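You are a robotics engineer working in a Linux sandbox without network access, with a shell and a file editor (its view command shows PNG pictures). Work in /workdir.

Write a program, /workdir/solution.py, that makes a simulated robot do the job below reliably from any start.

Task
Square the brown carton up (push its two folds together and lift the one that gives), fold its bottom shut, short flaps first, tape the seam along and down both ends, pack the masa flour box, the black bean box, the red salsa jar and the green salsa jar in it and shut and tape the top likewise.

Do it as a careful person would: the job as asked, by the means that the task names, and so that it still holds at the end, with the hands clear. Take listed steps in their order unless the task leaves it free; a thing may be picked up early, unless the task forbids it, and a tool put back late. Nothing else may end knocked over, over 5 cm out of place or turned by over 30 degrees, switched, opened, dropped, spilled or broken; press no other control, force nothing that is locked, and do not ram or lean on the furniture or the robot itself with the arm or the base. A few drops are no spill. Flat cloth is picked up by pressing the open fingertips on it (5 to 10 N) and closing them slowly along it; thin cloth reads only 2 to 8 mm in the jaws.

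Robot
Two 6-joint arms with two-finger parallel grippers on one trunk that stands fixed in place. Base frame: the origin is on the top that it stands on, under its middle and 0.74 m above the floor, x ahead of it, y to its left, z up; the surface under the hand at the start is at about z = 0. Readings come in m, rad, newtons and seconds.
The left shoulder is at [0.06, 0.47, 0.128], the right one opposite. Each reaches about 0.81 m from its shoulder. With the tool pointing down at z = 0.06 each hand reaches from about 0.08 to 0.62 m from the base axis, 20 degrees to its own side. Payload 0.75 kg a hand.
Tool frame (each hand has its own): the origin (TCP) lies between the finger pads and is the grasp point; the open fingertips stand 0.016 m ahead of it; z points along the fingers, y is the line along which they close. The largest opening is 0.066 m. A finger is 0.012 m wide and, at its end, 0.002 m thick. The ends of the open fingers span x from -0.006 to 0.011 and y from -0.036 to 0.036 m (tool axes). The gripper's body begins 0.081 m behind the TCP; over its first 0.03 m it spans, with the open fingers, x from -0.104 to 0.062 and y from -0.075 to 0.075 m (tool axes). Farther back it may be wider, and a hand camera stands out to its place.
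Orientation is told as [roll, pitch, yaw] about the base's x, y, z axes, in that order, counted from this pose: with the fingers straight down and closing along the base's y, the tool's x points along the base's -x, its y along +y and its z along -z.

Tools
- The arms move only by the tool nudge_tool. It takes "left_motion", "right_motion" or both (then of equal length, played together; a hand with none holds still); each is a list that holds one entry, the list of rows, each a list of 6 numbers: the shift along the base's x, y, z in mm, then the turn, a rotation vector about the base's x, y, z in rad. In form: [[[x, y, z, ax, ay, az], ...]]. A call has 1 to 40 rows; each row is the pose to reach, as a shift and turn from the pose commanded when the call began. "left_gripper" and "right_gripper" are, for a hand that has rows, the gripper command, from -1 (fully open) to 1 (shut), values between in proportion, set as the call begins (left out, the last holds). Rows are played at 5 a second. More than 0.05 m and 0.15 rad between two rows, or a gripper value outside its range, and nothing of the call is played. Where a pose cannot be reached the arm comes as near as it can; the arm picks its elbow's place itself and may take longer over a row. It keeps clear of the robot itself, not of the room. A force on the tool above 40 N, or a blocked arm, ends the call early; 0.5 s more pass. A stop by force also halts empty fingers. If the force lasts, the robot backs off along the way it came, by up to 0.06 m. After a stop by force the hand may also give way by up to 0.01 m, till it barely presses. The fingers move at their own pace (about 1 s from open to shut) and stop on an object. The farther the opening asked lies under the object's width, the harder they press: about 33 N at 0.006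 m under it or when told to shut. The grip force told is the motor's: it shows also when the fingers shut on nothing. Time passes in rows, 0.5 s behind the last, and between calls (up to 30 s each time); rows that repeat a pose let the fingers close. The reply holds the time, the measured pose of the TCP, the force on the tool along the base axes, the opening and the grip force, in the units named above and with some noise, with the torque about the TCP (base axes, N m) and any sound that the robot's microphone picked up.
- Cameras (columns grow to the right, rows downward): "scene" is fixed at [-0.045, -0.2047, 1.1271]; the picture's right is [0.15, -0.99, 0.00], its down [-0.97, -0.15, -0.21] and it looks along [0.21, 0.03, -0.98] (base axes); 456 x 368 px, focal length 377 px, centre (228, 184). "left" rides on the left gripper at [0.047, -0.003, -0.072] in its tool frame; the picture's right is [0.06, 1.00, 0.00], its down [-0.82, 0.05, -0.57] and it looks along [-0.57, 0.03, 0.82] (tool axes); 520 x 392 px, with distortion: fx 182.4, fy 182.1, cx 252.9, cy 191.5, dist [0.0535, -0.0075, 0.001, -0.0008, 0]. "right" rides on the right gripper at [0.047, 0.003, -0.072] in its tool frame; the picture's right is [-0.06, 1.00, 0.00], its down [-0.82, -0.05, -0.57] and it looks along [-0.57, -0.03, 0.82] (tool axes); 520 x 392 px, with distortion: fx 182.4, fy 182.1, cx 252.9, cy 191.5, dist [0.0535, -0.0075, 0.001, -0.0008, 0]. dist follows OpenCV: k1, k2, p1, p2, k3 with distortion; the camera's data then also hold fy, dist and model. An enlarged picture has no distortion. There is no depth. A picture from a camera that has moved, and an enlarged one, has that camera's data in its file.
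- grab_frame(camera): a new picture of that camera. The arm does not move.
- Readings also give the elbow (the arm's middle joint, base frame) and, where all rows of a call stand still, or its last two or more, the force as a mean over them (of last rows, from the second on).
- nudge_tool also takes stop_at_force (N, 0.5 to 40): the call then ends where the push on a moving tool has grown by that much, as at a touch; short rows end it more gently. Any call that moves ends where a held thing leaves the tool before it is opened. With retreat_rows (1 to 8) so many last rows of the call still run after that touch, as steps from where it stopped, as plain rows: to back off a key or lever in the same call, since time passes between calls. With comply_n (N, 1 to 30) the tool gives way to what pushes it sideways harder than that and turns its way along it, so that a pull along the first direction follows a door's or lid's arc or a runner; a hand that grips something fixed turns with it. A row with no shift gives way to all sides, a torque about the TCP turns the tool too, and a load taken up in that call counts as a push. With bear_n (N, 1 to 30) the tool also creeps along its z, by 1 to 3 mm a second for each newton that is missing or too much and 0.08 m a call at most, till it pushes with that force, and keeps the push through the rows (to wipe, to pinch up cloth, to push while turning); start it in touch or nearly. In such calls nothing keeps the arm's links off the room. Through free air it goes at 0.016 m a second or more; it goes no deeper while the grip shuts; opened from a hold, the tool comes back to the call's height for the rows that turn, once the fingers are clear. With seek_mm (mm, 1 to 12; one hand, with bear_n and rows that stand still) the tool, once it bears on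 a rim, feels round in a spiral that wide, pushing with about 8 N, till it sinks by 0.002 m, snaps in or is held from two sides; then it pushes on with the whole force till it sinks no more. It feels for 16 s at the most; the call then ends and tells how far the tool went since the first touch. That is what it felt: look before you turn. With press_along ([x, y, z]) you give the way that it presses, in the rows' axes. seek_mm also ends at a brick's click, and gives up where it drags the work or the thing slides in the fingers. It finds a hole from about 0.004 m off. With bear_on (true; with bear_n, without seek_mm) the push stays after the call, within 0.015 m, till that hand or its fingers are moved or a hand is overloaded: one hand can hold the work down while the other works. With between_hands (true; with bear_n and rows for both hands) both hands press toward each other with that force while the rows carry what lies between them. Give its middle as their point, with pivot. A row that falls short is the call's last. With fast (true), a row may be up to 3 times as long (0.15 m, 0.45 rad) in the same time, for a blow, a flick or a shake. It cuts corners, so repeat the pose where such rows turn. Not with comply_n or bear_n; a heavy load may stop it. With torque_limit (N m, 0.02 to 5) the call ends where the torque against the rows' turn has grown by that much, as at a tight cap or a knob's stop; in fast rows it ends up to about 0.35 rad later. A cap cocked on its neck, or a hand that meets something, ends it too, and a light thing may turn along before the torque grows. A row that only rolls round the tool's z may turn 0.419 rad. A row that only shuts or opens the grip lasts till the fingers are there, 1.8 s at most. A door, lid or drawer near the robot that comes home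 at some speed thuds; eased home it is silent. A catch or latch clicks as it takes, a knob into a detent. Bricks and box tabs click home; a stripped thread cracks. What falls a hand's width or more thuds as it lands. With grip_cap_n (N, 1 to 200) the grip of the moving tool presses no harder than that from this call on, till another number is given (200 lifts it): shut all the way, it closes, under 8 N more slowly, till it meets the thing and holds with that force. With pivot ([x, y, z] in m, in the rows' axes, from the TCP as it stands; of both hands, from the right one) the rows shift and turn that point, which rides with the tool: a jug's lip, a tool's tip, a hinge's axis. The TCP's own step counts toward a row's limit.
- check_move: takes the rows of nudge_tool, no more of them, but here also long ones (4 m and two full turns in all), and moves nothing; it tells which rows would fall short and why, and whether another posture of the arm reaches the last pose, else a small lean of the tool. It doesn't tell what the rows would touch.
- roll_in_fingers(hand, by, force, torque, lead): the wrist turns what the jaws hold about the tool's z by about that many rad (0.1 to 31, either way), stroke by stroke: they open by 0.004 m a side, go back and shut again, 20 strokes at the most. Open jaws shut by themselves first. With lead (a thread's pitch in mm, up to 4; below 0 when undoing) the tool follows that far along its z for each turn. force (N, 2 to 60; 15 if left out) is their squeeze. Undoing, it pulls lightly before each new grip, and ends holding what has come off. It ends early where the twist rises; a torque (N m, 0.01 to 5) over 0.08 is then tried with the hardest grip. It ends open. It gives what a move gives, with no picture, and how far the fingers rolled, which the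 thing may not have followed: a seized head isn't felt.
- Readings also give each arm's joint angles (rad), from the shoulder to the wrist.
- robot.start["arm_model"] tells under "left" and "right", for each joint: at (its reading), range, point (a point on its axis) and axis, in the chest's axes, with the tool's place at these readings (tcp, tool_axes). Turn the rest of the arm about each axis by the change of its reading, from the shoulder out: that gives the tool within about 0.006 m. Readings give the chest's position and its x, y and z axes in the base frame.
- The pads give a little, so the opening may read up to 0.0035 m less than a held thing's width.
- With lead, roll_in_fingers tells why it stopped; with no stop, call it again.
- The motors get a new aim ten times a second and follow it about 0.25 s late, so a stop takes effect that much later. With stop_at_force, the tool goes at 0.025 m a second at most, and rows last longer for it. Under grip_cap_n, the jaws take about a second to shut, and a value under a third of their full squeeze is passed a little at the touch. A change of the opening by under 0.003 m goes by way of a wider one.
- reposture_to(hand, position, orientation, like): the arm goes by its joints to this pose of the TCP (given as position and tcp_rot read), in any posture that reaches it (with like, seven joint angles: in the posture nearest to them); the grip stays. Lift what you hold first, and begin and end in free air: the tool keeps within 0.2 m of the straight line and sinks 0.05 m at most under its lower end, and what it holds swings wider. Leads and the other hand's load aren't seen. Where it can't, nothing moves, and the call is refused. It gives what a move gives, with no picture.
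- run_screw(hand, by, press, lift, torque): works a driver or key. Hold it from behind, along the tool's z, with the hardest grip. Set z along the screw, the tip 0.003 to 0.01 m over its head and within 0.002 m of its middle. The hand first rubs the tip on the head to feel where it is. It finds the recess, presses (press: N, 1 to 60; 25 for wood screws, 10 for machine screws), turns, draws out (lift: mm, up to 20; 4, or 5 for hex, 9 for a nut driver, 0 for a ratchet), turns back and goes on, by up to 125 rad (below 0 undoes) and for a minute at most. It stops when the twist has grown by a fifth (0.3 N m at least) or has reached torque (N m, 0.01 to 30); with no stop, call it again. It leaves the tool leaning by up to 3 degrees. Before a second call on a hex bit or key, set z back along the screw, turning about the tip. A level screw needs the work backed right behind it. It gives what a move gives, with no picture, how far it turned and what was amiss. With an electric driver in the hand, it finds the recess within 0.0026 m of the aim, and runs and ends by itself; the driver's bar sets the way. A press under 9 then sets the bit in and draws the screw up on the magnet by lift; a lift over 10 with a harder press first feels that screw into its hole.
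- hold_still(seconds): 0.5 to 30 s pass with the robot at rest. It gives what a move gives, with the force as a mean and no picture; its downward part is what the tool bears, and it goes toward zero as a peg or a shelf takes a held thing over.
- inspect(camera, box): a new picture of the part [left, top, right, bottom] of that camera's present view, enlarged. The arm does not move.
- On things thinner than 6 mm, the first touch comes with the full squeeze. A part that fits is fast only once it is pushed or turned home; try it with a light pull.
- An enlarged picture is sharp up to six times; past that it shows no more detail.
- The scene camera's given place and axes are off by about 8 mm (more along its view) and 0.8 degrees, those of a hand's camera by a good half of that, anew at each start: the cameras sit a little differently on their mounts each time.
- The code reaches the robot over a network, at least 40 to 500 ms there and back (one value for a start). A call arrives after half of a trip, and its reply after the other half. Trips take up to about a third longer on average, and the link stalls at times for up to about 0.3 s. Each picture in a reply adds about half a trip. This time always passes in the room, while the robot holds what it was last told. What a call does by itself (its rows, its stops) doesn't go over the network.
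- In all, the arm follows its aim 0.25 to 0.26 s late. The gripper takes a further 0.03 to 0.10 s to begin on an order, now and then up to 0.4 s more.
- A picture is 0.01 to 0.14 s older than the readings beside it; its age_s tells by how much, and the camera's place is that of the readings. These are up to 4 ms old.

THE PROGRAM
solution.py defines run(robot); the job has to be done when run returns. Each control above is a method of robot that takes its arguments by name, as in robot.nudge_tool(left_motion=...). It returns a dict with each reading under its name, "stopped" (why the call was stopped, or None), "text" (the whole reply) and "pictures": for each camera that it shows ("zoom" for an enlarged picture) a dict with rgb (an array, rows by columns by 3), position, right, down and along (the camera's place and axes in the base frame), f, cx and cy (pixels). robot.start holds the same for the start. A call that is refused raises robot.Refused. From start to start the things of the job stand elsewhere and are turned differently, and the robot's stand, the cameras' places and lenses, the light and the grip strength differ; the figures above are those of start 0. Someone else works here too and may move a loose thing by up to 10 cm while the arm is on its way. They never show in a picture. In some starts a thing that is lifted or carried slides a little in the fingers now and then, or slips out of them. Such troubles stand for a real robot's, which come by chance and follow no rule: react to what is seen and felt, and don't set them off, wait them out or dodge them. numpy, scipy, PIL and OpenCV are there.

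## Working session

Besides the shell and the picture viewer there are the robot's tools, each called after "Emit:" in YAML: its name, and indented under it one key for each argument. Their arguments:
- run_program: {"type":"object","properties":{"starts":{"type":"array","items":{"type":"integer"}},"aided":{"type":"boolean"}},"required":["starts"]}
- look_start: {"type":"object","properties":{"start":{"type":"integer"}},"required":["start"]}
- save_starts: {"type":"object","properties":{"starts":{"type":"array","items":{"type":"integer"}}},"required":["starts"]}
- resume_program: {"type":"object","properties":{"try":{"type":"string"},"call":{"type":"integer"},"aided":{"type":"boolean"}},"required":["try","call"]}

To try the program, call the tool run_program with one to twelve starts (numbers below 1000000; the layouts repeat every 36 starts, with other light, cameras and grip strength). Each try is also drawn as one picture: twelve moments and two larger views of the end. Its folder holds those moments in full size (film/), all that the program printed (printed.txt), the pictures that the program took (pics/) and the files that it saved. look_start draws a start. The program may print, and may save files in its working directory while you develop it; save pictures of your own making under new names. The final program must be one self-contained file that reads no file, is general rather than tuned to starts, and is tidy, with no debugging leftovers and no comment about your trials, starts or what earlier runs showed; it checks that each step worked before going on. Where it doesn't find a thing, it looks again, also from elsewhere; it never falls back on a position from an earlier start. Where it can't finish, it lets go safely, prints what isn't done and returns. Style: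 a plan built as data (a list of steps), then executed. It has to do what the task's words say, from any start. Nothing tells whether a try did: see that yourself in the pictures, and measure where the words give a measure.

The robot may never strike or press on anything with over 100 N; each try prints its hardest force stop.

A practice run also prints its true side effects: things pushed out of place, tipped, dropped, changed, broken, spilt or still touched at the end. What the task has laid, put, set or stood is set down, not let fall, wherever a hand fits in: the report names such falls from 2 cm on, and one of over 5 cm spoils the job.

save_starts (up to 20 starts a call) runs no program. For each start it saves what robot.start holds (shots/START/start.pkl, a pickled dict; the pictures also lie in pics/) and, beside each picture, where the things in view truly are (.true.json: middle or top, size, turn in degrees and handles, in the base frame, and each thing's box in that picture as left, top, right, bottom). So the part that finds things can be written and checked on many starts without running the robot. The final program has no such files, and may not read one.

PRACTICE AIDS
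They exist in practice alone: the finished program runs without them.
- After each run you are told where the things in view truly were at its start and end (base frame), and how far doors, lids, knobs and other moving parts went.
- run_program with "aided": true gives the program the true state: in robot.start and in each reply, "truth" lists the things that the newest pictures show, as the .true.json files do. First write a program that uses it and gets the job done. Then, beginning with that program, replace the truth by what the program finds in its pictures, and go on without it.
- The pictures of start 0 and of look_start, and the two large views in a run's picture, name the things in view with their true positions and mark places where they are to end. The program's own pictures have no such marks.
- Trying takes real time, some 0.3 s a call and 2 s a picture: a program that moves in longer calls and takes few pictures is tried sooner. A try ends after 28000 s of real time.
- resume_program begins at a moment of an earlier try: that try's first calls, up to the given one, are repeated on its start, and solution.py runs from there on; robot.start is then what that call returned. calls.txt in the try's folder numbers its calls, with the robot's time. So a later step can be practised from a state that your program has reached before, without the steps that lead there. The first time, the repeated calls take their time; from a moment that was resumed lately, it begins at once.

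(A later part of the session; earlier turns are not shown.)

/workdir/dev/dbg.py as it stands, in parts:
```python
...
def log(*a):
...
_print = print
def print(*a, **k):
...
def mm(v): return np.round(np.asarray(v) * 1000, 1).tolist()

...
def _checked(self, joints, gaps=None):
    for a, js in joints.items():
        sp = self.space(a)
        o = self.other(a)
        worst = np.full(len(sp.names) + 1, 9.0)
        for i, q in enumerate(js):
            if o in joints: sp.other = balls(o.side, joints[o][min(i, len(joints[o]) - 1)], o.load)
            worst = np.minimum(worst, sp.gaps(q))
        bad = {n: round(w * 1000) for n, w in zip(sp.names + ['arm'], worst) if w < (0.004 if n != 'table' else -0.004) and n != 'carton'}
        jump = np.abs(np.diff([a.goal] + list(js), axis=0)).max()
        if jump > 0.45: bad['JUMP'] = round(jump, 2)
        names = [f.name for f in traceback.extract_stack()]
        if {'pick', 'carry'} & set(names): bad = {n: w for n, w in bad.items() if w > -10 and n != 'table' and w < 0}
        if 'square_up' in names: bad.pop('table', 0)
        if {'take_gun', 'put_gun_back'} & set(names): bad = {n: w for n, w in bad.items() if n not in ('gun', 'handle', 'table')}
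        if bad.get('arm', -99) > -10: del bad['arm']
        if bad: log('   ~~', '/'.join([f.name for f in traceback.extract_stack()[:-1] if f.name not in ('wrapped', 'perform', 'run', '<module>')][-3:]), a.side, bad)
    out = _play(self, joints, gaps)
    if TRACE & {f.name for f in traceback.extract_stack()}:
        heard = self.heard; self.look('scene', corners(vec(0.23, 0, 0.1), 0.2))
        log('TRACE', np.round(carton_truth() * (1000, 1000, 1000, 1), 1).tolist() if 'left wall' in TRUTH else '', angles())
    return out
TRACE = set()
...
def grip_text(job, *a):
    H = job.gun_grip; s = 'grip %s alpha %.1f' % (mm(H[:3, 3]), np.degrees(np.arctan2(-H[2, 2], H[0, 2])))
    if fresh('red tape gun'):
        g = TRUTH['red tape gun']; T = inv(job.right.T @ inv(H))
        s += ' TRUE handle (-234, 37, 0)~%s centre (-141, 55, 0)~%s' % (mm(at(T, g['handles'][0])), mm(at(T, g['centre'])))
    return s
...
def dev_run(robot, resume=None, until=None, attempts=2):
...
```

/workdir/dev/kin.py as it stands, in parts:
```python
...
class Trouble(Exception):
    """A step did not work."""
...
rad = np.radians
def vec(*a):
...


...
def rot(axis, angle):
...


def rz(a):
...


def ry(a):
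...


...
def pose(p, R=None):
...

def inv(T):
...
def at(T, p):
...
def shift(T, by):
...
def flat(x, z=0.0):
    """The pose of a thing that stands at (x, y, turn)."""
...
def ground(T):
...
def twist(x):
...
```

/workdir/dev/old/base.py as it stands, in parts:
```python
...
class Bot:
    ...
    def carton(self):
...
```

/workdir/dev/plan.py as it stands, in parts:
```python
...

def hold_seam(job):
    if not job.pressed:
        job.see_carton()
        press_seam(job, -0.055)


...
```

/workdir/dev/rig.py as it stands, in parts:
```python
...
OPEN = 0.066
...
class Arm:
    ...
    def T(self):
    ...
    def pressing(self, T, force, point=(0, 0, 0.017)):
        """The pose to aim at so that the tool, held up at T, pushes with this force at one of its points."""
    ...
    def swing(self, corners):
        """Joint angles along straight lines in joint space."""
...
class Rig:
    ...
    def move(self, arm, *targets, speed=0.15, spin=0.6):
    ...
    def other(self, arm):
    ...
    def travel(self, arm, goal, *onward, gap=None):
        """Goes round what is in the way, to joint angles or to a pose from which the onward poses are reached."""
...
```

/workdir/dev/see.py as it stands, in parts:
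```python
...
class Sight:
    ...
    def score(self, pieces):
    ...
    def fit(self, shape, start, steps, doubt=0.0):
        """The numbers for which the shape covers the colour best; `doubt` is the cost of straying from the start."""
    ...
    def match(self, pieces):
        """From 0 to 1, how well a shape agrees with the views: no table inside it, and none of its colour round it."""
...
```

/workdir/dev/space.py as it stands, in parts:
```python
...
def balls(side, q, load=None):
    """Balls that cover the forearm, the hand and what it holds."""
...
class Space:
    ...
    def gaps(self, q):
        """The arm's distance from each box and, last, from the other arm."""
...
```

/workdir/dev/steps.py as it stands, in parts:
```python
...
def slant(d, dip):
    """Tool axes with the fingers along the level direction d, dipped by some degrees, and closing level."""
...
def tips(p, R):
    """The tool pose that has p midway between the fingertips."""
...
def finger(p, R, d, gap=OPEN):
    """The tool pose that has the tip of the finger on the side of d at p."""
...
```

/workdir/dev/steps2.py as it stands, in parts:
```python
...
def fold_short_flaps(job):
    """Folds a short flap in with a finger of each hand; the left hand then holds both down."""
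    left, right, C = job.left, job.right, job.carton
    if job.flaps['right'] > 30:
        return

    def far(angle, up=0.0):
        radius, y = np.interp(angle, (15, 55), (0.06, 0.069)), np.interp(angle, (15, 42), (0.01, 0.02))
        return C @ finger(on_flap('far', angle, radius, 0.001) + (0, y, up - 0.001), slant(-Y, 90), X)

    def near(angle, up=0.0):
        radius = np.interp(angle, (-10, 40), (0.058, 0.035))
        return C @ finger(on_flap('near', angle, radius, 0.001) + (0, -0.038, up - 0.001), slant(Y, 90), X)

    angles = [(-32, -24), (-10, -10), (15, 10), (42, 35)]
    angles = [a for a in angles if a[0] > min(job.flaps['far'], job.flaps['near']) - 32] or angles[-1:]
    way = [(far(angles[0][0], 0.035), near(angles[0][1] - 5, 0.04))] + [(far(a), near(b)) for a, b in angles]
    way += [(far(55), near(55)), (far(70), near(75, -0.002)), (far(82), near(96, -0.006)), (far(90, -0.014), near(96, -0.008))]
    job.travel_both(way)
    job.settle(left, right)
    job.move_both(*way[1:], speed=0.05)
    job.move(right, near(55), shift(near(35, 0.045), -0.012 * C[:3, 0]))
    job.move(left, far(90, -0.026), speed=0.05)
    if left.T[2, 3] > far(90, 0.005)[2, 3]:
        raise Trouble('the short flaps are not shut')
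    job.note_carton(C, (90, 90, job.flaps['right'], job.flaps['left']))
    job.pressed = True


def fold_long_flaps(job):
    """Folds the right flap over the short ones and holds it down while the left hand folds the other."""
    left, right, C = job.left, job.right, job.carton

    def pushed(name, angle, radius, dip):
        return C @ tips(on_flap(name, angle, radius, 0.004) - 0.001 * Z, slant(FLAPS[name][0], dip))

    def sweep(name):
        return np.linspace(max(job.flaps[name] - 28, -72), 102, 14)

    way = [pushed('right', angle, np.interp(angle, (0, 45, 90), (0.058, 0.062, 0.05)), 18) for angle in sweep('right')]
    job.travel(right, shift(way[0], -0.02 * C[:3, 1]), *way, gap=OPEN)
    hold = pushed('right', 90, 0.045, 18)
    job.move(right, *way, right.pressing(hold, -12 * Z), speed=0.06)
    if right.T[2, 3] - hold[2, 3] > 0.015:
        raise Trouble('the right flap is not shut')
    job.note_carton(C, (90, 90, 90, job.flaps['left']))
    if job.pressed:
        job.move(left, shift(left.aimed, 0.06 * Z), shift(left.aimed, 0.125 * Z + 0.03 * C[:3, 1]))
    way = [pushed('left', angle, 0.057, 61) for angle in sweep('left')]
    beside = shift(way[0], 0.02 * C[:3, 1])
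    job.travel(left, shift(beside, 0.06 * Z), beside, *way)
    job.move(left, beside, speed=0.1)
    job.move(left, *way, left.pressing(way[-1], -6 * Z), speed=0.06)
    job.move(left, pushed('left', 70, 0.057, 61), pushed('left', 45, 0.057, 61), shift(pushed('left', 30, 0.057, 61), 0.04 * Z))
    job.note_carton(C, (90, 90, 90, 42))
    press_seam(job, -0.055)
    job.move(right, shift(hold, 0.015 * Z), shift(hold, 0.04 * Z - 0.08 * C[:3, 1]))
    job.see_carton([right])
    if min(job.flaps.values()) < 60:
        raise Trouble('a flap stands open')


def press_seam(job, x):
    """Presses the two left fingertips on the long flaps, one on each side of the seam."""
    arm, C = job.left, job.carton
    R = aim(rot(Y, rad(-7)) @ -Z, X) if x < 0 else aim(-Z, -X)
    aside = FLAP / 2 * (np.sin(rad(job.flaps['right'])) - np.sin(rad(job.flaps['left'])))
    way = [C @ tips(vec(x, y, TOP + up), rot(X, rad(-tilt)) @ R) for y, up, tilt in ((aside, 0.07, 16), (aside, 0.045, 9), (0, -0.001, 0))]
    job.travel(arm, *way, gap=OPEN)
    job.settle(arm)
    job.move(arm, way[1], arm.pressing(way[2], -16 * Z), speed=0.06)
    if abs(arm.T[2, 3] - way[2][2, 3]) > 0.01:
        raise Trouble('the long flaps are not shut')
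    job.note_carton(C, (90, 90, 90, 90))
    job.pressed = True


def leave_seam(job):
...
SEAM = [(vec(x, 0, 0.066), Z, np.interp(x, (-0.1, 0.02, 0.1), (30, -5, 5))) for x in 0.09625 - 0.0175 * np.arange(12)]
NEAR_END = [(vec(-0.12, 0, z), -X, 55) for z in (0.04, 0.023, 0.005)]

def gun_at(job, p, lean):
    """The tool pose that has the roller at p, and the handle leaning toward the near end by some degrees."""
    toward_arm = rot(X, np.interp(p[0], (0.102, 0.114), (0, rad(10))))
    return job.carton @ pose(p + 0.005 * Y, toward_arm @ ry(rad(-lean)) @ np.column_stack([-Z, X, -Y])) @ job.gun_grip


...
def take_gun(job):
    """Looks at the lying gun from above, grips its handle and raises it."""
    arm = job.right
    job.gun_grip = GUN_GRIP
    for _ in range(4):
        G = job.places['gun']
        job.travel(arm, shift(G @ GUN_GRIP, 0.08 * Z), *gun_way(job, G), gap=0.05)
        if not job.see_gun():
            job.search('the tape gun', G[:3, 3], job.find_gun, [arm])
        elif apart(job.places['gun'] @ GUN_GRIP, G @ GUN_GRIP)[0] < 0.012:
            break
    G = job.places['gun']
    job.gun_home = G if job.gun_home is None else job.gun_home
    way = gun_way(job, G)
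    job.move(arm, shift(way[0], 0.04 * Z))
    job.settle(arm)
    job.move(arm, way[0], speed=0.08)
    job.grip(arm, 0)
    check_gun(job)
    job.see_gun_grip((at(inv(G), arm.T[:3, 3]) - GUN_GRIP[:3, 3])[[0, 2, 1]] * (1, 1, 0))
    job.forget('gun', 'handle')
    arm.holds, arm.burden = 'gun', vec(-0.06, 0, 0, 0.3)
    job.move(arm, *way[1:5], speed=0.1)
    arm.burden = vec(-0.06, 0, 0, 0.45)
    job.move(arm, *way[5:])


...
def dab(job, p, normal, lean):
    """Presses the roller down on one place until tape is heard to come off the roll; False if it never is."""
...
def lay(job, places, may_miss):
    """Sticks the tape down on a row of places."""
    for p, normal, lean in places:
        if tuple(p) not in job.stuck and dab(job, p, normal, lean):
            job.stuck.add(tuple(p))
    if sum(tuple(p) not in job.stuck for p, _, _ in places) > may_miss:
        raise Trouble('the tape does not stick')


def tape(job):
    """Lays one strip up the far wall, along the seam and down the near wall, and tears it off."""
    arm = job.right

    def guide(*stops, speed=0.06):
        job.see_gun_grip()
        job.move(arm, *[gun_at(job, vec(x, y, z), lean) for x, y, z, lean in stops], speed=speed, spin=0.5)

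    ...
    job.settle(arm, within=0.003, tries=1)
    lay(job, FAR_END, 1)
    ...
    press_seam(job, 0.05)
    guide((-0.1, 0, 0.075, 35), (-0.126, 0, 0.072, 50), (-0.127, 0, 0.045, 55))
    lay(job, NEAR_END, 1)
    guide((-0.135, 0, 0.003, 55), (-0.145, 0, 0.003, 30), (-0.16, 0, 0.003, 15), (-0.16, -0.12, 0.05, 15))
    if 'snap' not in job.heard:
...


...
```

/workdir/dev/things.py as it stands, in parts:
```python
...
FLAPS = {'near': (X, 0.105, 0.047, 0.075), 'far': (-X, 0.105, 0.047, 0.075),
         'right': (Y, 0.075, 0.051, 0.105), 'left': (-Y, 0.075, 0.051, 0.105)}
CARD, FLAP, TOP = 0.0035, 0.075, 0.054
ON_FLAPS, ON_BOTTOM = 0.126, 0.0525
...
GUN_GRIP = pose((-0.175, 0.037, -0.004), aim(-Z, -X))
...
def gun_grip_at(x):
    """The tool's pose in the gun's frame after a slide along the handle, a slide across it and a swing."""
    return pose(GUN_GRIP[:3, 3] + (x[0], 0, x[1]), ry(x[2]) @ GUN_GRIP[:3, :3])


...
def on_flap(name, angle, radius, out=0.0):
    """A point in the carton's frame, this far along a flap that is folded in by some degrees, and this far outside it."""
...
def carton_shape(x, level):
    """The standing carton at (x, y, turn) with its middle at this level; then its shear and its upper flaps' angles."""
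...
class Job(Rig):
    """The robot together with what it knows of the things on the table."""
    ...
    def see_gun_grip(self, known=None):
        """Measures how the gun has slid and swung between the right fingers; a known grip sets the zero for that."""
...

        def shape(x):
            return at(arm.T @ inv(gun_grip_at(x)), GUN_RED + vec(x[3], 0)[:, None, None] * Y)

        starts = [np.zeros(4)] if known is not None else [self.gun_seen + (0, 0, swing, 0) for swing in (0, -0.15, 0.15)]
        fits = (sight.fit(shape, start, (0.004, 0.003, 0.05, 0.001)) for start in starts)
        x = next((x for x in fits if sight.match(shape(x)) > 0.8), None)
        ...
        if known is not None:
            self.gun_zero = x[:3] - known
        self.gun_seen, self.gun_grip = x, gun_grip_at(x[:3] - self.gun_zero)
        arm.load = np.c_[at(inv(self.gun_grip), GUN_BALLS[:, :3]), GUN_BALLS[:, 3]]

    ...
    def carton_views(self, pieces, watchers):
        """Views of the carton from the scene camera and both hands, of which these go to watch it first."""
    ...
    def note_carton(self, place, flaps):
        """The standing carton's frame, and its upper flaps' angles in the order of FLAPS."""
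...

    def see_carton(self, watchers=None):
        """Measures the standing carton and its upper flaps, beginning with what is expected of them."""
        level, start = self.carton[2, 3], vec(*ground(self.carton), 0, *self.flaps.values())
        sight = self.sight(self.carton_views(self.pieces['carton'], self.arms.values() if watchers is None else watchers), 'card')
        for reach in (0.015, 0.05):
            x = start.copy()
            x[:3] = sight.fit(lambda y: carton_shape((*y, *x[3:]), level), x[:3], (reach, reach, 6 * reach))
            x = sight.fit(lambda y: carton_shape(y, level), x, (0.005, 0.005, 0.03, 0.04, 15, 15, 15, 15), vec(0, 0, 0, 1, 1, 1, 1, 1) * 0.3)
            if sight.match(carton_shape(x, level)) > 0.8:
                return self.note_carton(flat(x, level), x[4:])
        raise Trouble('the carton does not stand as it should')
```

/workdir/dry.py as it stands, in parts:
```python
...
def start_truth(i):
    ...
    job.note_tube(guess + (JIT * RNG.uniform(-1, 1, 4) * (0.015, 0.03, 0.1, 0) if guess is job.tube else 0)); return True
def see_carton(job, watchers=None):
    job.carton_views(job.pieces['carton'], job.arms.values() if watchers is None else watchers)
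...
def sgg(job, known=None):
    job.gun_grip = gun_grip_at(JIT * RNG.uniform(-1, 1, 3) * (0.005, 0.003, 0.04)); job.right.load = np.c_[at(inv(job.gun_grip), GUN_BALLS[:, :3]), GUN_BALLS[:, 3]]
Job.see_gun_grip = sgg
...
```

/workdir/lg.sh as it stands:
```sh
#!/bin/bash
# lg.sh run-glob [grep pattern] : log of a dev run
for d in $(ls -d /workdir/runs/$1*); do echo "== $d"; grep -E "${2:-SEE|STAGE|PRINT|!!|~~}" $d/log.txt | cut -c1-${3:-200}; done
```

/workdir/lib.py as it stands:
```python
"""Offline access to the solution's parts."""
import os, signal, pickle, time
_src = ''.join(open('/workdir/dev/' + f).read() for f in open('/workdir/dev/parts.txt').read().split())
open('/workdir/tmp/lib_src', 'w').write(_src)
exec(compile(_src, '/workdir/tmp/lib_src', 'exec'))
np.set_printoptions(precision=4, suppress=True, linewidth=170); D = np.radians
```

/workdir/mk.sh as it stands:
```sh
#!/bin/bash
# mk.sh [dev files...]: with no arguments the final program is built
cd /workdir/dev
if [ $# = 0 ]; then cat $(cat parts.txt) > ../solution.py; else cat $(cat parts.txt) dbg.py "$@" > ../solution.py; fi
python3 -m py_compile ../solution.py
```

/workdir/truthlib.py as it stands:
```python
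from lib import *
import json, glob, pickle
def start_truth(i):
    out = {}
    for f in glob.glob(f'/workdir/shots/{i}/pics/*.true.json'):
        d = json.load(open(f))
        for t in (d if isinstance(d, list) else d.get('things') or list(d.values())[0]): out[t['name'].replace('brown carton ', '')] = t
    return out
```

```bash
cd /workdir && ./lg.sh 067 ' X |~~' 230 | sed -e 's/backW=[0-9]* //; s/leftW=[0-9]* //; s/rightW=[0-9]*//'; ls runs/067_start0/*.pkl
```

```text
== /workdir/runs/067_start0
[194 416s] X -20 Rtip [0.3, -99.2, 102.3] FR [-7. -2. -1.] FL [ 1. -5.  8.] [-2.4, -0.1, 0.0] frontB=-3 leftB=104 rightB=97 
[196 418s] X -5 Rtip [0.4, -84.9, 107.0] FR [-8. -2. -0.] FL [-0. -5.  8.] [-2.4, -0.1, 0.0] frontB=-3 leftB=104 rightB=97 
[198 419s] X 2 Rtip [1.1, -77.9, 108.1] FR [-7. -4. -1.] FL [ 0. -5.  6.] [-2.4, -0.1, 0.0] frontB=-3 leftB=104 rightB=97 
[200 421s] X 9 Rtip [1.9, -72.7, 107.9] FR [-9. -4. -1.] FL [ 1. -3.  6.] [-2.4, -0.1, 0.5] backB=5 frontB=-3 leftB=104 rightB=97 
[202 423s] X 16 Rtip [2.8, -67.4, 108.3] FR [-7. -6.  0.] FL [ 0. -2.  7.] [-2.2, 0.3, 1.0] backB=8 frontB=-2 leftB=104 rightB=97 
[204 425s] X 23 Rtip [3.4, -60.8, 107.9] FR [-8. -9.  0.] FL [ 2. -1.  6.] [-1.5, 1.7, 1.0] backB=13 leftB=105 rightB=97 
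[206 427s] X 30 Rtip [3.9, -54.7, 106.4] FR [-9. -9.  2.] FL [ 2. -0.  5.] [-1.6, 3.9, 1.0] backB=17 frontT=3 leftB=105 rightB=97 
[208 428s] X 45 Rtip [4.5, -41.1, 100.8] FR [ -8. -10.   3.] FL [2. 1. 6.] [-1.4, 6.6, 0.0] backB=32 frontT=4 leftB=105 rightB=97 
[210 431s] X 60 Rtip [4.3, -30.1, 92.4] FR [ 1. -2.  9.] FL [ 2. -0.  6.] [-1.9, 5.7, 0.0] backB=48 frontT=4 leftB=105 rightB=97 
[212 432s] X 75 Rtip [3.5, -24.1, 77.4] FR [ 2. -2.  8.] FL [1. 0. 4.] [-0.9, 5.3, 0.0] backB=66 backT=2 frontT=4 leftB=105 rightB=97 
runs/067_start0/ck191.pkl
```

```bash
cd /workdir && cat > ed.py <<'E'
def sub(f, a, b):
    s = open('/workdir/dev/'+f).read()
    assert s.count(a) == 1, (f, s.count(a), a)
    open('/workdir/dev/'+f,'w').write(s.replace(a, b))
def between(f, a, b, new):
    s = open('/workdir/dev/'+f).read()
    i = s.index(a); j = s.index(b, i) if b else len(s)
    open('/workdir/dev/'+f,'w').write(s[:i] + new + s[j:])
E
python3 - <<'E'
from ed import *
between('steps2.py', 'def fold_long_flaps', 'def press_seam', '''def fold_long_flaps(job):
    """Folds the right flap over the short ones; the right hand then straddles that edge while the left flap is folded."""
    left, right, C = job.left, job.right, job.carton

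    def pushed(name, angle, radius, dip, x):
        return C @ tips(on_flap(name, angle, radius, 0.004) + (x, 0, -0.001), slant(FLAPS[name][0], dip))

    def sweep(name):
        return np.linspace(max(job.flaps[name] - 28, -72), 100, 14)

    def astride(spin, tilt, up=0.0):
        d = rz(rad(-spin)) @ -X
        R = rot(np.cross(d, Z), rad(tilt)) @ rz(rad(-spin)) @ slant(Y, 90)
        return C @ finger(vec(-0.024, -0.02, TOP + up), R, d)

    def held_down(poses, force):
        return [right.pressing(T, -force * Z) for T in poses]

    way = [pushed('right', angle, np.interp(angle, (45, 90), (0.062, 0.055)), 18, 0.01) for angle in sweep('right')]
    upright = [pushed('right', 90, 0.055, dip, 0.01) for dip in (18, 42, 66, 90)]
    upright += [astride(spin, tilt) for spin, tilt in ((10, -4), (40, -4), (75, -4), (90, 5), (90, 30))]
    job.travel(right, shift(way[0], -0.02 * C[:3, 1]), *way, *upright, gap=OPEN)
    job.move(right, *way, *held_down(upright[:1], 10), speed=0.06)
    if right.T[2, 3] - upright[0][2, 3] > 0.015:
        raise Trouble('the right flap is not shut')
    job.note_carton(C, (90, 90, 90, job.flaps['left']))
    if job.pressed:
        job.move(left, shift(left.aimed, 0.06 * Z), shift(left.aimed, 0.125 * Z + 0.03 * C[:3, 1]))
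        job.pressed = False
    way = [pushed('left', angle, 0.062, 61, -0.02) for angle in sweep('left')]
    beside = shift(way[0], 0.02 * C[:3, 1])
    job.travel(left, shift(beside, 0.06 * Z + 0.05 * C[:3, 1]), beside, *way, gap=OPEN)
    job.move(right, *held_down(upright, 8), *held_down(upright[-1:], 13), speed=0.08, spin=0.5)
    job.move(left, shift(beside, 0.05 * Z), beside, speed=0.1)
    job.move(left, *way, speed=0.06)
    job.move(left, *way[:-8:-2], shift(way[-7], 0.04 * Z + 0.04 * C[:3, 1]))
    job.move(right, *[shift(astride(90, 30, up), -out * C[:3, 1]) for up, out in ((0.015, 0.003), (0.045, 0.02), (0.075, 0.06))], speed=0.08)
    job.note_carton(C, (87, 87, 48, 48))


def hold_seam(job):
    """Presses the long flaps shut with the left hand, and looks that they are."""
    if job.pressed:
        return
    job.see_carton()
    if min(job.flaps['near'], job.flaps['far']) < 65 or min(job.flaps.values()) < 25:
        raise Trouble('a flap stands open')
    press_seam(job, -0.055)
    job.see_carton([job.right])
    if min(job.flaps.values()) < 70 or abs(at(inv(job.carton), job.left.T[:3, 3])[1]) > 0.018:
        raise Trouble('the long flaps are not shut')


''')
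between('plan.py', 'def hold_seam', 'TAPE = ', "SHUT = [(Job.see_carton,), (fold_short_flaps,), (fold_long_flaps,), (hold_seam,)]\n")
between('things.py', '    def see_carton', None, '''    def see_carton(self, watchers=None):
        """Measures the standing carton and its upper flaps, beginning with what is expected of them."""
        level, start = self.carton[2, 3], vec(*ground(self.carton), 0, *self.flaps.values())
        sight = self.sight(self.carton_views(self.pieces['carton'], self.arms.values() if watchers is None else watchers), 'card')

        def shape(x):
            return carton_shape(np.minimum(x, 93), level)

        for reach in (0.015, 0.05):
            place = sight.fit(lambda y: shape((*y, *start[3:])), start[:3], (reach, reach, 6 * reach))
            usual = max(USUAL_FLAPS, key=lambda flaps: sight.score(shape((*place, 0, *flaps))))
            fits = [sight.fit(shape, (*place, 0, *flaps), (0.005, 0.005, 0.03, 0.04, 15, 15, 15, 15), vec(0, 0, 0, 1, 1, 1, 1, 1) * 0.3)
                    for flaps in [start[4:]] + [usual] * bool(abs(usual - start[4:]).max() > 15)]
            x = max(fits, key=lambda x: sight.score(shape(x)))
            if sight.match(shape(x)) > 0.8:
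                return self.note_carton(flat(x, level), np.minimum(x[4:], 93))
        raise Trouble('the carton does not stand as it should')
''')
sub('things.py', "CARD, FLAP, TOP", "USUAL_FLAPS = [(0, 0, 0, 0), (50, 50, 0, 0), (85, 85, 45, 0), (87, 87, 45, 45), (90, 90, 90, 90), (-16, -16, -42, -42), (45, 45, -42, -42)]\nCARD, FLAP, TOP")
sub('steps2.py', "job.move(left, far(90, -0.026), speed=0.05)", "job.move(left, far(90, -0.03), speed=0.05)")
E
JIT=1 ./dry.py 0 1 6 9 2>&1 | tail -6
cat > dev/go.py <<'E'


def run(robot):
    TRACE.update({'fold_long_flaps', 'press_seam'})
    dev_run(robot, resume=('060_start0', 179), until=9)
E
./mk.sh go.py
```

```text
0 calls 322 time 852 5:crease_short_flaps/move:r:JUMP=0.48 6:fold_long_flaps/move:r:arm=-12 6:fold_long_flaps/move:l:arm=-16 15:travel_both/trav:r:pole=-3 15:fold_short_flaps/move:r:pole=-2 15:fold_long_flaps/move:r:arm=-12 15:fold_long_flaps/move:l:arm=-16
1 calls 327 time 872 10:spread/move:r:pole=0
6 calls 353 time 928 4:travel_both/trav:l:left base=-4 4:stand_up/move:l:left base=-16 15:travel_both/trav:r:pole=-2 15:fold_short_flaps/move:r:pole=-1 16:guide/move:r:leaflet=-21 16:dab/move:r:leaflet=-17
9 calls 327 time 868 9:turn_over/move:r:handle=-4 15:travel_both/trav:r:pole=-4 15:fold_short_flaps/move:r:pole=-3
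[0, 60, 71, 147, 235, 265, 313, 387, 474, 487, 525, 585, 613, 641, 668, 694, 761, 848, 861]
```

```bash
cd /workdir && python3 - <<'E'
from ed import *
sub('dbg.py', '''            worst = np.minimum(worst, sp.gaps(q))
''', '''            g = sp.gaps(q)
            if os.environ.get('WHO') and g[(sp.names + ['arm']).index(os.environ['WHO'])] < -0.008 if os.environ.get('WHO') in sp.names + ['arm'] else False:
                p, r = balls(a.side, q, a.load); k = os.environ['WHO']
                if k == 'arm':
                    d = np.linalg.norm(p[:, None] - sp.other[0], axis=2) - r[:, None] - sp.other[1]; _print(a.side, i, np.unravel_index(d.argmin(), d.shape), mm(d.min()))
                else:
                    T, size = self.boxes[k]; d = abs(at(inv(T), p)) - size[:3]; d = np.linalg.norm(d.clip(0), axis=1) + d.max(1).clip(None, 0) - r - size[3]; _print(a.side, i, d.argmin(), mm(d.min()), mm(p[d.argmin()]), mm(at(inv(T), p[d.argmin()])))
            worst = np.minimum(worst, g)
''')
E
WHO=arm ./dry.py 0 | grep -v calls | awk '{print $1,$3,$4,$5}' | sort | uniq -c | sort -k5 -n | head -12;  JIT=1 WHO=leaflet ./dry.py 6 | grep -v calls | sort -k4 -n | head -4; python3 -c "
from truthlib import *
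for i in range(18): t=start_truth(i)['carton leaflet']; print(i, t['centre'], t['yaw'], end=' | ')"
```

```text
      2 left (np.int64(11), np.int64(11)) -15.6
      1 right (np.int64(5), np.int64(11)) -12.1
      1 right (np.int64(5), np.int64(11)) -11.6
      1 right (np.int64(5), np.int64(11)) -11.5
      2 right (np.int64(11), np.int64(11)) -10.8
      1 right (np.int64(5), np.int64(11)) -10.5
      1 right (np.int64(5), np.int64(11)) -10.1
      1 right (np.int64(5), np.int64(11)) -9.8
      1 right (np.int64(5), np.int64(11)) -9.4
      1 right (np.int64(11), np.int64(11)) -8.2
      1 [0, 71, 145, 231,
right 13 15 -20.5 [485.6, -102.4, 185.6] [-188.4, -49.0, -51.5]
right 0 15 -16.7 [481.0, -104.4, 185.6] [-186.5, -46.4, -55.3]
right 3 15 -16.7 [481.0, -104.4, 185.6] [-186.5, -46.4, -55.3]
right 0 15 -11.6 [481.0, -104.4, 194.6] [-186.5, -53.8, -60.4]
0 [0.603, -0.216, 0.133] -76.0 | 1 [0.599, -0.258, 0.133] -105.0 | 2 [0.531, -0.3, 0.133] -90.0 | 3 [0.553, -0.331, 0.133] -83.0 | 4 [0.531, -0.3, 0.133] -90.0 | 5 [0.574, -0.317, 0.133] -108.0 | 6 [0.479, -0.291, 0.133] -89.0 | 7 [0.531, -0.3, 0.133] -90.0 | 8 [0.572, -0.201, 0.133] -85.0 | 9 [0.525, -0.193, 0.133] -99.0 | 10 [0.56, -0.367, 0.133] -92.0 | 11 [0.531, -0.3, 0.133] -90.0 | 12 [0.502, -0.249, 0.133] -96.0 | 13 [0.531, -0.3, 0.133] -90.0 | 14 [0.609, -0.216, 0.133] -88.0 | 15 [0.485, -0.303, 0.133] -91.0 | 16 [0.571, -0.289, 0.133] -76.0 | 17 [0.481, -0.25, 0.133] -90.0 | 
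```

```bash
cd /workdir && python3 - <<'E'
from ed import *
sub('steps2.py', '''    toward_arm = rot(X, np.interp(p[0], (0.102, 0.114), (0, rad(10))))
''', '''    # At the far wall the arm is near its full stretch when the carton stands high, and near the leaflet when it stands low.
    toward_arm = rot(X, np.interp(p[0], (0.102, 0.114), (0, rad(10 if job.carton[2, 3] == ON_FLAPS else -8))))
''')
s = open('dev/steps2.py').read()
s = s.replace("(0.062, 0.055)), 18", "(0.062, 0.051)), 18").replace("pushed('right', 90, 0.055,", "pushed('right', 90, 0.051,").replace("vec(-0.024, -0.02, TOP + up)", "vec(-0.024, -0.024, TOP + up)").replace("(90, 30))]", "(90, 36))]").replace("astride(90, 30, up)", "astride(90, 36, up)")
open('dev/steps2.py','w').write(s)
E
JIT=1 ./dry.py 6 9 17 2>&1 | tail -6; ./mk.sh go.py
```

```text
6 calls 353 time 929 4:travel_both/trav:l:left base=-4 4:stand_up/move:l:left base=-16 6:fold_long_flaps/move:r:arm=-12 6:fold_long_flaps/move:l:arm=-12 15:travel_both/trav:r:pole=-2 15:fold_short_flaps/move:r:pole=-1 15:fold_long_flaps/move:r:arm=-12 15:fold_long_flaps/move:l:arm=-12
9 calls 327 time 869 9:turn_over/move:r:handle=-4 15:travel_both/trav:r:pole=-4 15:fold_short_flaps/move:r:pole=-3
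17 calls 342 time 900 4:stand_up/move:l:left base=0 4:stand_up/move:r:handle=-1 5:crease_short_flaps/move:r:JUMP=0.48 15:travel_both/trav:r:pole=-6 15:fold_short_flaps/move:r:pole=-5
[0, 60, 71, 171, 257, 291, 340, 414, 502, 515, 553, 613, 641, 670, 695, 722, 791, 880, 893]
```

Emit:
resume_program:
  try: "060_start0"
  call: 179
  aided: true

```text
start 0: the program ran to its end; ended at 713 s after 162 calls; force stops 0; side effects: none; picture: runs/068_start0/film.png
truly, at the start (base frame, m): masa flour box middle [0.235, 0.176, 0.038], turned 149.0 degrees; brown carton inside top [0.012, -0.191, 0.079], turned -89.0 degrees; black bean box middle [0.312, -0.132, 0.033], turned 86.0 degrees; red salsa jar middle [0.41, 0.084, 0.036], turned 130.0 degrees; green salsa jar middle [0.223, -0.033, 0.036], turned 179.0 degrees; red tape gun middle [0.328, -0.435, 0.029], turned -87.0 degrees; brown carton back top flap middle [0.147, -0.339, 0.011], turned to 0.0 degrees (shut 90.0, open 0.0); brown carton back wall middle [0.058, -0.34, 0.011], turned to 178.0 degrees (shut 90.0, open 0.0); brown carton front top flap middle [0.145, -0.189, 0.002], turned to 0.0 degrees (shut 90.0, open 0.0); brown carton left top flap middle [0.141, -0.159, 0.008], turned to 0.0 degrees (shut 90.0, open 0.0); brown carton back bottom flap middle [-0.031, -0.341, 0.011], turned to 0.0 degrees (shut 90.0, open 0.0); carton leaflet middle [0.603, -0.216, 0.133], turned -76.0 degrees; brown carton left wall middle [0.056, -0.16, 0.008], turned to 2.0 degrees (shut 90.0, open 0.0)
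truly, at the end (base frame, m): brown carton middle [0.198, 0.079, 0.127], turned -154.0 degrees; brown carton inside top [0.231, 0.01, 0.171], turned -154.0 degrees; black bean box middle [0.42, 0.352, 0.033], turned 163.0 degrees; red salsa jar middle [0.431, 0.549, 0.036], turned -177.0 degrees; green salsa jar middle [0.442, 0.451, 0.036], turned -111.0 degrees; red tape gun middle [0.326, -0.44, 0.029], turned -87.0 degrees; brown carton front bottom flap middle [0.215, 0.045, 0.177], turned to 90.3 degrees (shut 90.0, open 0.0); brown carton left bottom flap middle [0.293, 0.04, 0.173], turned to 90.0 degrees (shut 90.0, open 0.0); brown carton left wall middle [0.328, 0.056, 0.127], turned to 89.9 degrees (shut 90.0, open 0.0); brown carton back wall middle [0.265, -0.059, 0.127], turned to 90.1 degrees (shut 90.0, open 0.0); brown carton left top flap middle [0.328, 0.056, 0.042], turned to 0.0 degrees (shut 90.0, open 0.0); brown carton back bottom flap middle [0.248, -0.025, 0.177], turned to 90.3 degrees (shut 90.0, open 0.0); brown carton right bottom flap middle [0.17, -0.02, 0.173], turned to 90.0 degrees (shut 90.0, open 0.0); brown carton right wall middle [0.135, -0.037, 0.127], turned to 89.9 degrees (shut 90.0, open 0.0); brown carton back top flap middle [0.264, -0.058, 0.038], turned to 1.9 degrees (shut 90.0, open 0.0); brown carton right top flap middle [0.135, -0.036, 0.042], turned to 0.1 degrees (shut 90.0, open 0.0)
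truly, parts that move: brown carton back top flap turns from 90 (shut) to 0 (open) degrees: 0 at the start, 0 to 4.4 on the way, 1.9 at the end; brown carton back wall turns from 90 (shut) to 0 (open) degrees: 178 at the start, 88.2 to 178 on the way, 90.1 at the end; brown carton front top flap turns from 90 (shut) to 0 (open) degrees: 0 at the start, -2 to 2.6 on the way, -0.8 at the end; brown carton left top flap turns from 90 (shut) to 0 (open) degrees: 0 at the start, 0 to 0 on the way, 0 at the end; brown carton back bottom flap turns from 90 (shut) to 0 (open) degrees: 0 at the start, 0 to 91 on the way, 90.3 at the end; brown carton left wall turns from 90 (shut) to 0 (open) degrees: 2 at the start, 2 to 91.8 on the way, 89.9 at the end; brown carton right wall turns from 90 (shut) to 0 (open) degrees: 91.8 at the start, 89.8 to 91.8 on the way, 89.9 at the end; brown carton right bottom flap turns from 90 (shut) to 0 (open) degrees: 49.3 at the start, 49.3 to 101.9 on the way, 90 at the end
Could not tape the bottom: the tape gun does not sit well in the hand.
Could not tape the bottom: reposture_to was refused (it found no way there; nothing moved).
Not done: tape the bottom 341
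```

```bash
cd /workdir && cat > lg.sh <<'E'
#!/bin/bash
# lg.sh run-glob [grep pattern] : log of a dev run
for d in $(ls -d /workdir/runs/$1*); do echo "== $d"; grep -E "${2:-SEE|STAGE|PRINT|!!|~~}" $d/log.txt | sed -e 's/backW=[0-9]* //; s/leftW=[0-9]* //; s/rightW=[0-9]*//; s/handle (-234, 37, 0)~//; s/centre (-141, 55, 0)~//; s/dev_run\///; s/  */ /g; s/, /,/g' | cut -c1-${3:-200}; done
E
./lg.sh 068 'STAGE|SEE|PRINT|dab|guide|TRACE|fold_long|!!' 150 | head -100
```

```text
== /workdir/runs/068_start0
[179 0s] STAGE 6 shut the bottom cpu 0
[186 390s] SEE see_carton None [0.96] cpu 1.3 [231.7,9.7] 25.1 flaps [46,51,0,2] TRUE [230.5,9.5,127.0,25.2] leftB=48 rightB=49 
[193 415s] fold_long_flaps/travel R [0.302,-0.116,0.239] err [0.2,-0.4,1.5] F [6.3,3.9,-1.0] gap 65.9
[194 415s] TRACE [229.5,8.5,126.0,25.2] frontB=-4 leftB=108 rightB=99 
[194 415s] ~~ fold_long_flaps/move right {'arm': -12}
[195 420s] fold_long_flaps/move R [0.259,-0.02,0.191] err [3.2,4.2,18.6] F [3.5,3.1,12.3] gap 65.9
[196 420s] TRACE [228.5,12.0,126.0,25.5] backB=91 frontB=-3 frontT=3 leftB=109 rightB=100 
[196 420s] ~~ fold_long_flaps/move left {'arm': -12}
[197 422s] fold_long_flaps/move L [0.215,0.054,0.286] err [1.2,1.0,0.9] F [1.3,-0.6,-2.9] gap 66.1
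[198 422s] TRACE [228.5,12.0,126.0,25.5] backB=90 frontT=3 leftB=90 rightB=90 
[199 425s] fold_long_flaps/travel L [0.137,0.166,0.308] err [0.2,0.4,1.2] F [3.3,-4.7,4.6] gap 66.1
[200 425s] TRACE [228.5,12.0,126.0,25.5] backB=90 frontT=3 leftB=90 rightB=90 
[201 435s] fold_long_flaps/move R [0.237,-0.055,0.175] err [-1.2,5.9,19.7] F [2.5,8.2,5.3] gap 65.9
[202 436s] fold_long_flaps/move R [0.237,-0.055,0.171] err [-1.1,5.9,15.7] F [0.3,2.5,15.5] gap 65.9
[203 436s] TRACE [229.5,9.5,126.0,25.2] backB=90 backT=3 leftB=90 rightB=90 
[204 439s] fold_long_flaps/move L [0.159,0.121,0.25] err [0.8,0.5,3.5] F [0.9,-4.1,2.9] gap 66.1
[205 439s] TRACE [229.5,9.5,126.0,25.2] backB=90 backT=3 leftB=90 rightB=90 
[206 444s] fold_long_flaps/move L [0.205,0.016,0.195] err [-1.1,-1.8,9.6] F [-1.9,0.6,13.5] gap 66.0
[207 444s] TRACE [230.5,7.0,126.0,25.5] backB=90 backT=4 frontB=90 leftB=90 rightB=90 
[208 446s] fold_long_flaps/move L [0.181,0.076,0.283] err [1.9,0.5,1.1] F [3.6,-6.0,3.1] gap 66.1
[209 446s] TRACE [230.5,8.0,126.0,25.5] backB=90 backT=4 frontB=48 leftB=90 rightB=90 
[210 450s] fold_long_flaps/move R [0.264,-0.108,0.25] err [-0.8,0.7,1.1] F [-0.9,0.6,-4.2] gap 65.9
[211 450s] TRACE [230.5,12.0,127.0,25.5] backB=52 frontB=46 leftB=87 rightB=87 
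[216 455s] SEE see_carton None [0.97] cpu 1.1 [231.7,11.6] 25.7 flaps [85,93,55,49] TRUE [230.5,12.0,127.0,25.5] backB=52 frontB=46 leftB=87 rightB=87
[218 462s] TRACE [230.5,12.0,127.0,25.5] backB=52 frontB=46 leftB=87 rightB=87 
[220 465s] TRACE [230.5,12.0,126.0,25.5] backB=90 frontB=90 leftB=90 rightB=90 
[223 467s] SEE see_carton None [0.95] cpu 0.9 [233.1,13.3] 26.1 flaps [90,90,93,93] TRUE [230.5,12.0,126.0,25.5] backB=90 frontB=90 leftB=90 rightB=90
[223 467s] STAGE 7 tape the bottom cpu 4
[226 475s] SEE see_gun True [0.72,0.88] cpu 0.1 [0.278,-0.576,-1.518] err at grip [-3.1,-2.0,0.0] 0.0
[230 481s] SEE see_gun_grip None [0.91] cpu 0.1 grip [-175.6,37.0,-4.4] alpha 90.0 TRUE [-231.0,38.0,-0.9] [-138.0,56.5,-1.0]
[233 490s] SEE see_gun_grip None [0.93] cpu 0.1 grip [-174.8,37.0,-4.4] alpha 89.1 TRUE [-232.3,36.0,1.0] [-139.5,53.5,0.1]
[234 494s] tape/guide/move R [0.407,0.077,0.296] err [0.0,1.0,-4.1] F [-10.0,-9.2,-4.5] gap 21.9
[236 498s] lay/dab/move R [0.403,0.074,0.297] err [0.1,0.0,-2.7] F [-14.7,-13.1,-5.5] gap 21.9 !! ['heard: rip']
[237 501s] lay/dab/move R [0.404,0.073,0.316] err [1.3,-0.8,-1.8] F [-12.4,-10.0,-6.1] gap 21.9 !! ['heard: rip']
[238 504s] lay/dab/move R [0.404,0.073,0.333] err [0.9,-0.7,-1.6] F [-15.4,-13.6,-8.1] gap 22.0 !! ['heard: rip']
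[239 504s] SEE see_gun_grip None [0.92] cpu 0.1 grip [-176.0,37.0,-3.9] alpha 89.0 TRUE [-233.1,33.8,0.8] [-140.0,53.1,0.1]
[240 507s] tape/guide/move R [0.337,0.073,0.382] err [0.2,-0.6,1.7] F [0.8,0.6,-9.0] gap 21.9
[241 509s] lay/dab/move R [0.336,0.073,0.381] err [-0.1,-0.5,4.1] F [2.9,1.3,-8.4] gap 21.9 !! ['heard: rip']
[242 512s] lay/dab/move R [0.327,0.068,0.377] err [0.1,-1.1,0.8] F [1.0,1.2,-8.1] gap 21.9 !! ['heard: rip']
[243 514s] lay/dab/move R [0.317,0.063,0.378] err [-0.3,-1.2,3.0] F [1.5,1.1,-9.1] gap 21.9 !! ['heard: rip']
[244 516s] lay/dab/move R [0.307,0.058,0.377] err [-0.4,-1.3,3.3] F [1.9,1.9,-8.6] gap 21.9 !! ['heard: rip']
[245 518s] lay/dab/move R [0.298,0.054,0.375] err [0.3,-1.2,3.0] F [0.2,0.0,-9.2] gap 21.9 !! ['heard: rip']
[248 522s] SEE see_gun_grip None [0.96] cpu 0.1 grip [-174.7,37.0,-4.5] alpha 90.9 TRUE [-232.1,34.2,1.4] [-138.2,51.6,0.6]
[249 526s] lay/dab/move R [0.275,0.043,0.375] err [0.3,-0.9,2.0] F [0.7,0.9,-9.2] gap 21.9 !! ['heard: rip']
[250 528s] lay/dab/move R [0.245,0.029,0.379] err [-0.3,-0.8,3.5] F [0.1,0.9,-9.3] gap 21.9 !! ['heard: rip']
[251 531s] lay/dab/move R [0.214,0.014,0.378] err [-1.4,-1.1,1.1] F [1.0,0.4,-9.5] gap 21.9 !! ['heard: rip']
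[252 533s] lay/dab/move R [0.185,-0.001,0.378] err [-0.2,-1.4,0.8] F [0.8,0.5,-9.2] gap 21.9 !! ['heard: rip']
[253 536s] lay/dab/move R [0.155,-0.015,0.378] err [-0.3,-0.8,1.4] F [0.7,0.8,-9.7] gap 21.9 !! ['heard: rip']
[254 538s] lay/dab/move R [0.125,-0.031,0.375] err [-0.7,-2.4,1.5] F [0.3,0.4,-9.7] gap 21.9 !! ['heard: rip']
[255 541s] lay/dab/move R [0.095,-0.046,0.37] err [-0.8,-2.3,0.5] F [0.4,1.5,-9.5] gap 21.9 !! ['heard: rip']
[257 548s] TRACE [230.0,12.5,127.0,25.8] backB=90 frontB=90 leftB=90 rightB=90 
[259 550s] TRACE [230.0,12.5,127.0,25.8] backB=90 frontB=90 leftB=90 rightB=90 
[261 552s] TRACE [230.0,12.5,127.0,25.8] backB=90 frontB=90 leftB=90 rightB=90 
[263 555s] TRACE [230.5,11.5,126.0,25.7] backB=90 frontB=90 leftB=90 rightB=90 
[264 555s] SEE see_gun_grip None [0.94] cpu 0.1 grip [-174.1,37.0,-4.8] alpha 91.6 TRUE [-233.1,35.7,2.5] [-139.3,52.4,2.0]
[265 560s] tape/guide/move R [0.007,-0.088,0.302] err [0.8,-1.2,0.9] F [1.4,-0.5,0.0] gap 21.9
[266 562s] lay/dab/move R [0.007,-0.089,0.297] err [1.5,-1.9,0.7] F [2.8,7.5,-2.8] gap 22.4 !! ['heard: rip']
[267 565s] lay/dab/move R [0.007,-0.089,0.28] err [1.1,-1.4,1.0] F [3.1,7.5,-4.2] gap 22.6
[268 565s] SEE see_gun_grip None [0.87] cpu 0.1 grip [-171.3,37.0,-6.5] alpha 93.0 TRUE [-231.1,39.5,1.2] [-136.2,50.6,0.5]
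[269 568s] lay/dab/move R [0.008,-0.086,0.274] err [1.0,-1.6,0.7] F [1.5,8.4,-4.4] gap 23.2 !! ['heard: rip']
[270 570s] lay/dab/move R [0.008,-0.087,0.261] err [0.8,-1.9,1.1] F [3.4,7.8,-5.2] gap 23.2
[271 570s] SEE see_gun_grip None [0.8] cpu 0.1 grip [-169.8,37.0,-8.2] alpha 92.4 TRUE [-229.1,43.1,-1.2] [-133.9,48.3,-1.1]
[272 574s] lay/dab/move R [0.008,-0.085,0.255] err [0.9,-1.9,0.4] F [3.5,7.2,-4.5] gap 23.2
[273 574s] SEE see_gun_grip raised [0.8,0.8,0.8] cpu 0.2 grip [-169.8,37.0,-8.2] alpha 92.4 TRUE [-229.1,42.8,-0.7] [-134.1,48.6,-0.3]
[273 574s] PRINT Could not tape the bottom: the tape gun does not sit well in the hand.
[275 583s] lay_down/put_gun_back/travel R [0.344,-0.084,0.317] err [-0.4,0.4,-3.2] F [-9.3,-5.4,-5.1] gap 22.2 !! ['heard: snap']
[276 583s] SEE see_gun_grip None [0.93] cpu 0.2 grip [-174.7,37.0,-5.0] alpha 89.5 TRUE [-230.5,37.9,0.9] [-136.5,51.1,0.3]
[282 596s] SEE see_gun True [0.69,0.87] cpu 0.1 [0.277,-0.578,-1.514] err at grip [-4.4,-1.5,0.0] 0.2
[296 620s] SEE see_carton None [0.97] cpu 1.2 [233.8,11.2] 26.2 flaps [90,90,93,93] TRUE [231.5,10.5,127.0,25.7] backB=90 backT=2 frontB=90 leftB=90 r
[298 627s] TRACE [231.5,10.5,127.0,25.7] backB=90 backT=2 frontB=90 leftB=90 rightB=90 
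[300 631s] TRACE [232.0,9.0,126.0,25.6] backB=90 backT=3 frontB=90 frontT=-2 leftB=90 rightB=90 
[303 633s] SEE see_carton None [0.96] cpu 1.0 [235.2,11.0] 26.7 flaps [87,87,92,92] TRUE [232.0,8.5,126.0,25.8] backB=90 backT=3 frontB=90 frontT=-2 l
[306 640s] SEE see_gun True [0.7,0.87] cpu 0.1 [0.276,-0.579,-1.516] err at grip [-3.7,-2.2,0.0] 0.1
[310 647s] SEE see_gun_grip None [0.92] cpu 0.2 grip [-174.0,37.0,-5.5] alpha 90.0 TRUE [-229.4,37.7,-0.8] [-136.4,55.9,-1.0]
[313 655s] SEE see_gun_grip None [0.93] cpu 0.1 grip [-172.8,37.0,-5.3] alpha 88.8 TRUE [-229.8,36.2,1.8] [-135.9,53.3,1.3]
[314 660s] tape/guide/move R [0.408,0.078,0.294] err [0.2,2.0,-4.2] F [-15.9,-13.9,-5.5] gap 21.8
[316 661s] SEE see_gun_grip None [0.94] cpu 0.1 grip [-173.1,37.0,-5.0] alpha 88.8 TRUE [-230.2,34.7,0.6] [-136.9,52.3,0.4]
[317 665s] tape/guide/move R [0.338,0.073,0.379] err [0.0,-1.0,1.2] F [0.9,0.6,-9.6] gap 21.8
[320 670s] SEE see_gun_grip None [0.94] cpu 0.1 grip [-172.8,37.0,-5.3] alpha 88.8 TRUE [-230.1,34.2,1.3] [-137.1,51.5,0.5]
[321 677s] tape/press_seam/travel L [0.288,0.05,0.283] err [7.5,10.7,17.1] F [-2.2,13.0,3.4] gap 66.2 !! ['left hand out of reach,approached as far as
[323 677s] PRINT Could not tape the bottom: reposture_to was refused (it found no way there; nothing moved).
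[326 682s] SEE see_gun_grip None [0.95] cpu 0.1 grip [-172.6,37.0,-5.5] alpha 88.9 TRUE [-228.2,36.1,1.7] [-134.4,52.8,1.0]
[332 694s] SEE see_gun True [0.7,0.87] cpu 0.1 [0.275,-0.58,-1.53] err at grip [-3.9,-1.2,0.0] -0.7
[341 713s] PRINT Not done: tape the bottom 341
```

```bash
cd /workdir && python3 - <<'E'
from ed import *
sub('steps2.py', "-X, 55) for z", "-X, 75) for z")
sub('steps2.py', "guide((-0.1, 0, 0.075, 35), (-0.126, 0, 0.072, 50), (-0.127, 0, 0.045, 55))", "guide((-0.1, 0, 0.075, 35), (-0.127, 0, 0.073, 55), (-0.128, 0, 0.045, 75))")
sub('steps2.py', "guide((-0.135, 0, 0.003, 55), (-0.145, 0, 0.003, 30),", "guide((-0.135, 0, 0.003, 65), (-0.145, 0, 0.003, 30),")
sub('steps2.py', '''        if tuple(p) not in job.stuck and dab(job, p, normal, lean):
            job.stuck.add(tuple(p))
''', '''        if tuple(p) in job.stuck:
            job.move(job.right, gun_at(job, p + 0.009 * normal, lean), speed=0.06, spin=0.4)
        elif dab(job, p, normal, lean):
            job.stuck.add(tuple(p))
''')
sub('steps2.py', '''speed=0.1)
    leave_seam(job)
''', '''speed=0.1)
    leave_seam(job)
    job.see_carton([job.left])
    if min(job.flaps.values()) < 70:
        job.stuck = set()
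        raise Trouble('the tape does not hold the flaps')
''')
sub('steps2.py', "job.see_gun_grip((at(inv(G), arm.T[:3, 3]) - GUN_GRIP[:3, 3])[[0, 2, 1]] * (1, 1, 0))", "job.see_gun_grip(vec(*(at(inv(G), arm.T[:3, 3]) - GUN_GRIP[:3, 3])[::2], 0, 0))")
sub('things.py', '''a slide across it and a swing."""
    return pose(GUN_GRIP[:3, 3] + (x[0], 0, x[1]), ry(x[2]) @ GUN_GRIP[:3, :3])''', '''a slide across it, a swing and a twist."""
    return pose(GUN_GRIP[:3, 3] + (x[0], 0, x[1]), rz(x[3]) @ ry(x[2]) @ GUN_GRIP[:3, :3])''')
sub('things.py', "vec(x[3], 0)[:, None, None]", "vec(x[4], 0)[:, None, None]")
sub('things.py', "[np.zeros(4)] if known is not None else [self.gun_seen + (0, 0, swing, 0) for", "[np.zeros(5)] if known is not None else [self.gun_seen + (0, 0, swing, 0, 0) for")
sub('things.py', "(0.004, 0.003, 0.05, 0.001))", "(0.004, 0.003, 0.05, 0.02, 0.001))")
sub('things.py', "self.gun_zero = x[:3] - known", "self.gun_zero = x[:4] - known")
sub('things.py', "gun_grip_at(x[:3] - self.gun_zero)", "gun_grip_at(x[:4] - self.gun_zero)")
sub('dbg.py', "np.degrees(np.arctan2(-H[2, 2], H[0, 2])))", "np.degrees(np.arctan2(-H[2, 2], H[0, 2]))) + ' twist %.1f' % np.degrees(job.gun_seen[3] - job.gun_zero[3])")
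s=open('dry.py').read().replace("RNG.uniform(-1, 1, 3) * (0.005, 0.003, 0.04)","RNG.uniform(-1, 1, 4) * (0.005, 0.003, 0.04, 0.02)"); open('dry.py','w').write(s)
E
(JIT=1 ./dry.py 0 6 9 17 > tmp/d1.txt 2>&1 & JIT=1 SEED=7 ./dry.py 1 2 12 15 > tmp/d2.txt 2>&1; wait); cat tmp/d1.txt tmp/d2.txt
cat > dev/go.py <<'E'


def run(robot):
    dev_run(robot, resume=('068_start0', 223))
E
./mk.sh go.py
```

```text
0 calls 324 time 865 5:crease_short_flaps/move:r:JUMP=0.48 6:fold_long_flaps/move:r:arm=-12 6:fold_long_flaps/move:l:arm=-12 15:fold_long_flaps/move:r:arm=-12 15:fold_long_flaps/move:l:arm=-12 16:guide/move:r:pole=4
6 calls 355 time 935 4:travel_both/trav:l:left base=-4 4:stand_up/move:l:left base=-16 15:travel_both/trav:r:pole=0 15:fold_short_flaps/move:r:pole=0
9 calls 329 time 877 9:travel_both/trav:r:handle=2 9:turn_over/move:r:handle=-16
17 calls 344 time 908 4:stand_up/move:l:left base=0 4:stand_up/move:r:handle=-1 10:spread/move:r:pole=-5
[0, 60, 71, 171, 257, 291, 340, 414, 508, 521, 557, 617, 644, 673, 698, 725, 794, 888, 901]
1 calls 329 time 885 6:fold_long_flaps/move:r:arm=-12 6:fold_long_flaps/move:l:arm=-12 10:spread/move:r:pole=0 15:fold_long_flaps/move:r:arm=-12 15:fold_long_flaps/move:l:arm=-12
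2 calls 340 time 899 
12 calls 332 time 882 4:stand_up/move:r:handle=2 10:spread/move:r:pole=-3 15:travel_both/trav:r:pole=3 15:fold_short_flaps/move:r:pole=4
15 calls 340 time 901 4:stand_up/move:r:handle=4 10:spread/move:r:pole=4
[0, 59, 71, 172, 258, 288, 333, 408, 502, 515, 551, 611, 640, 668, 694, 721, 788, 881, 895]
```

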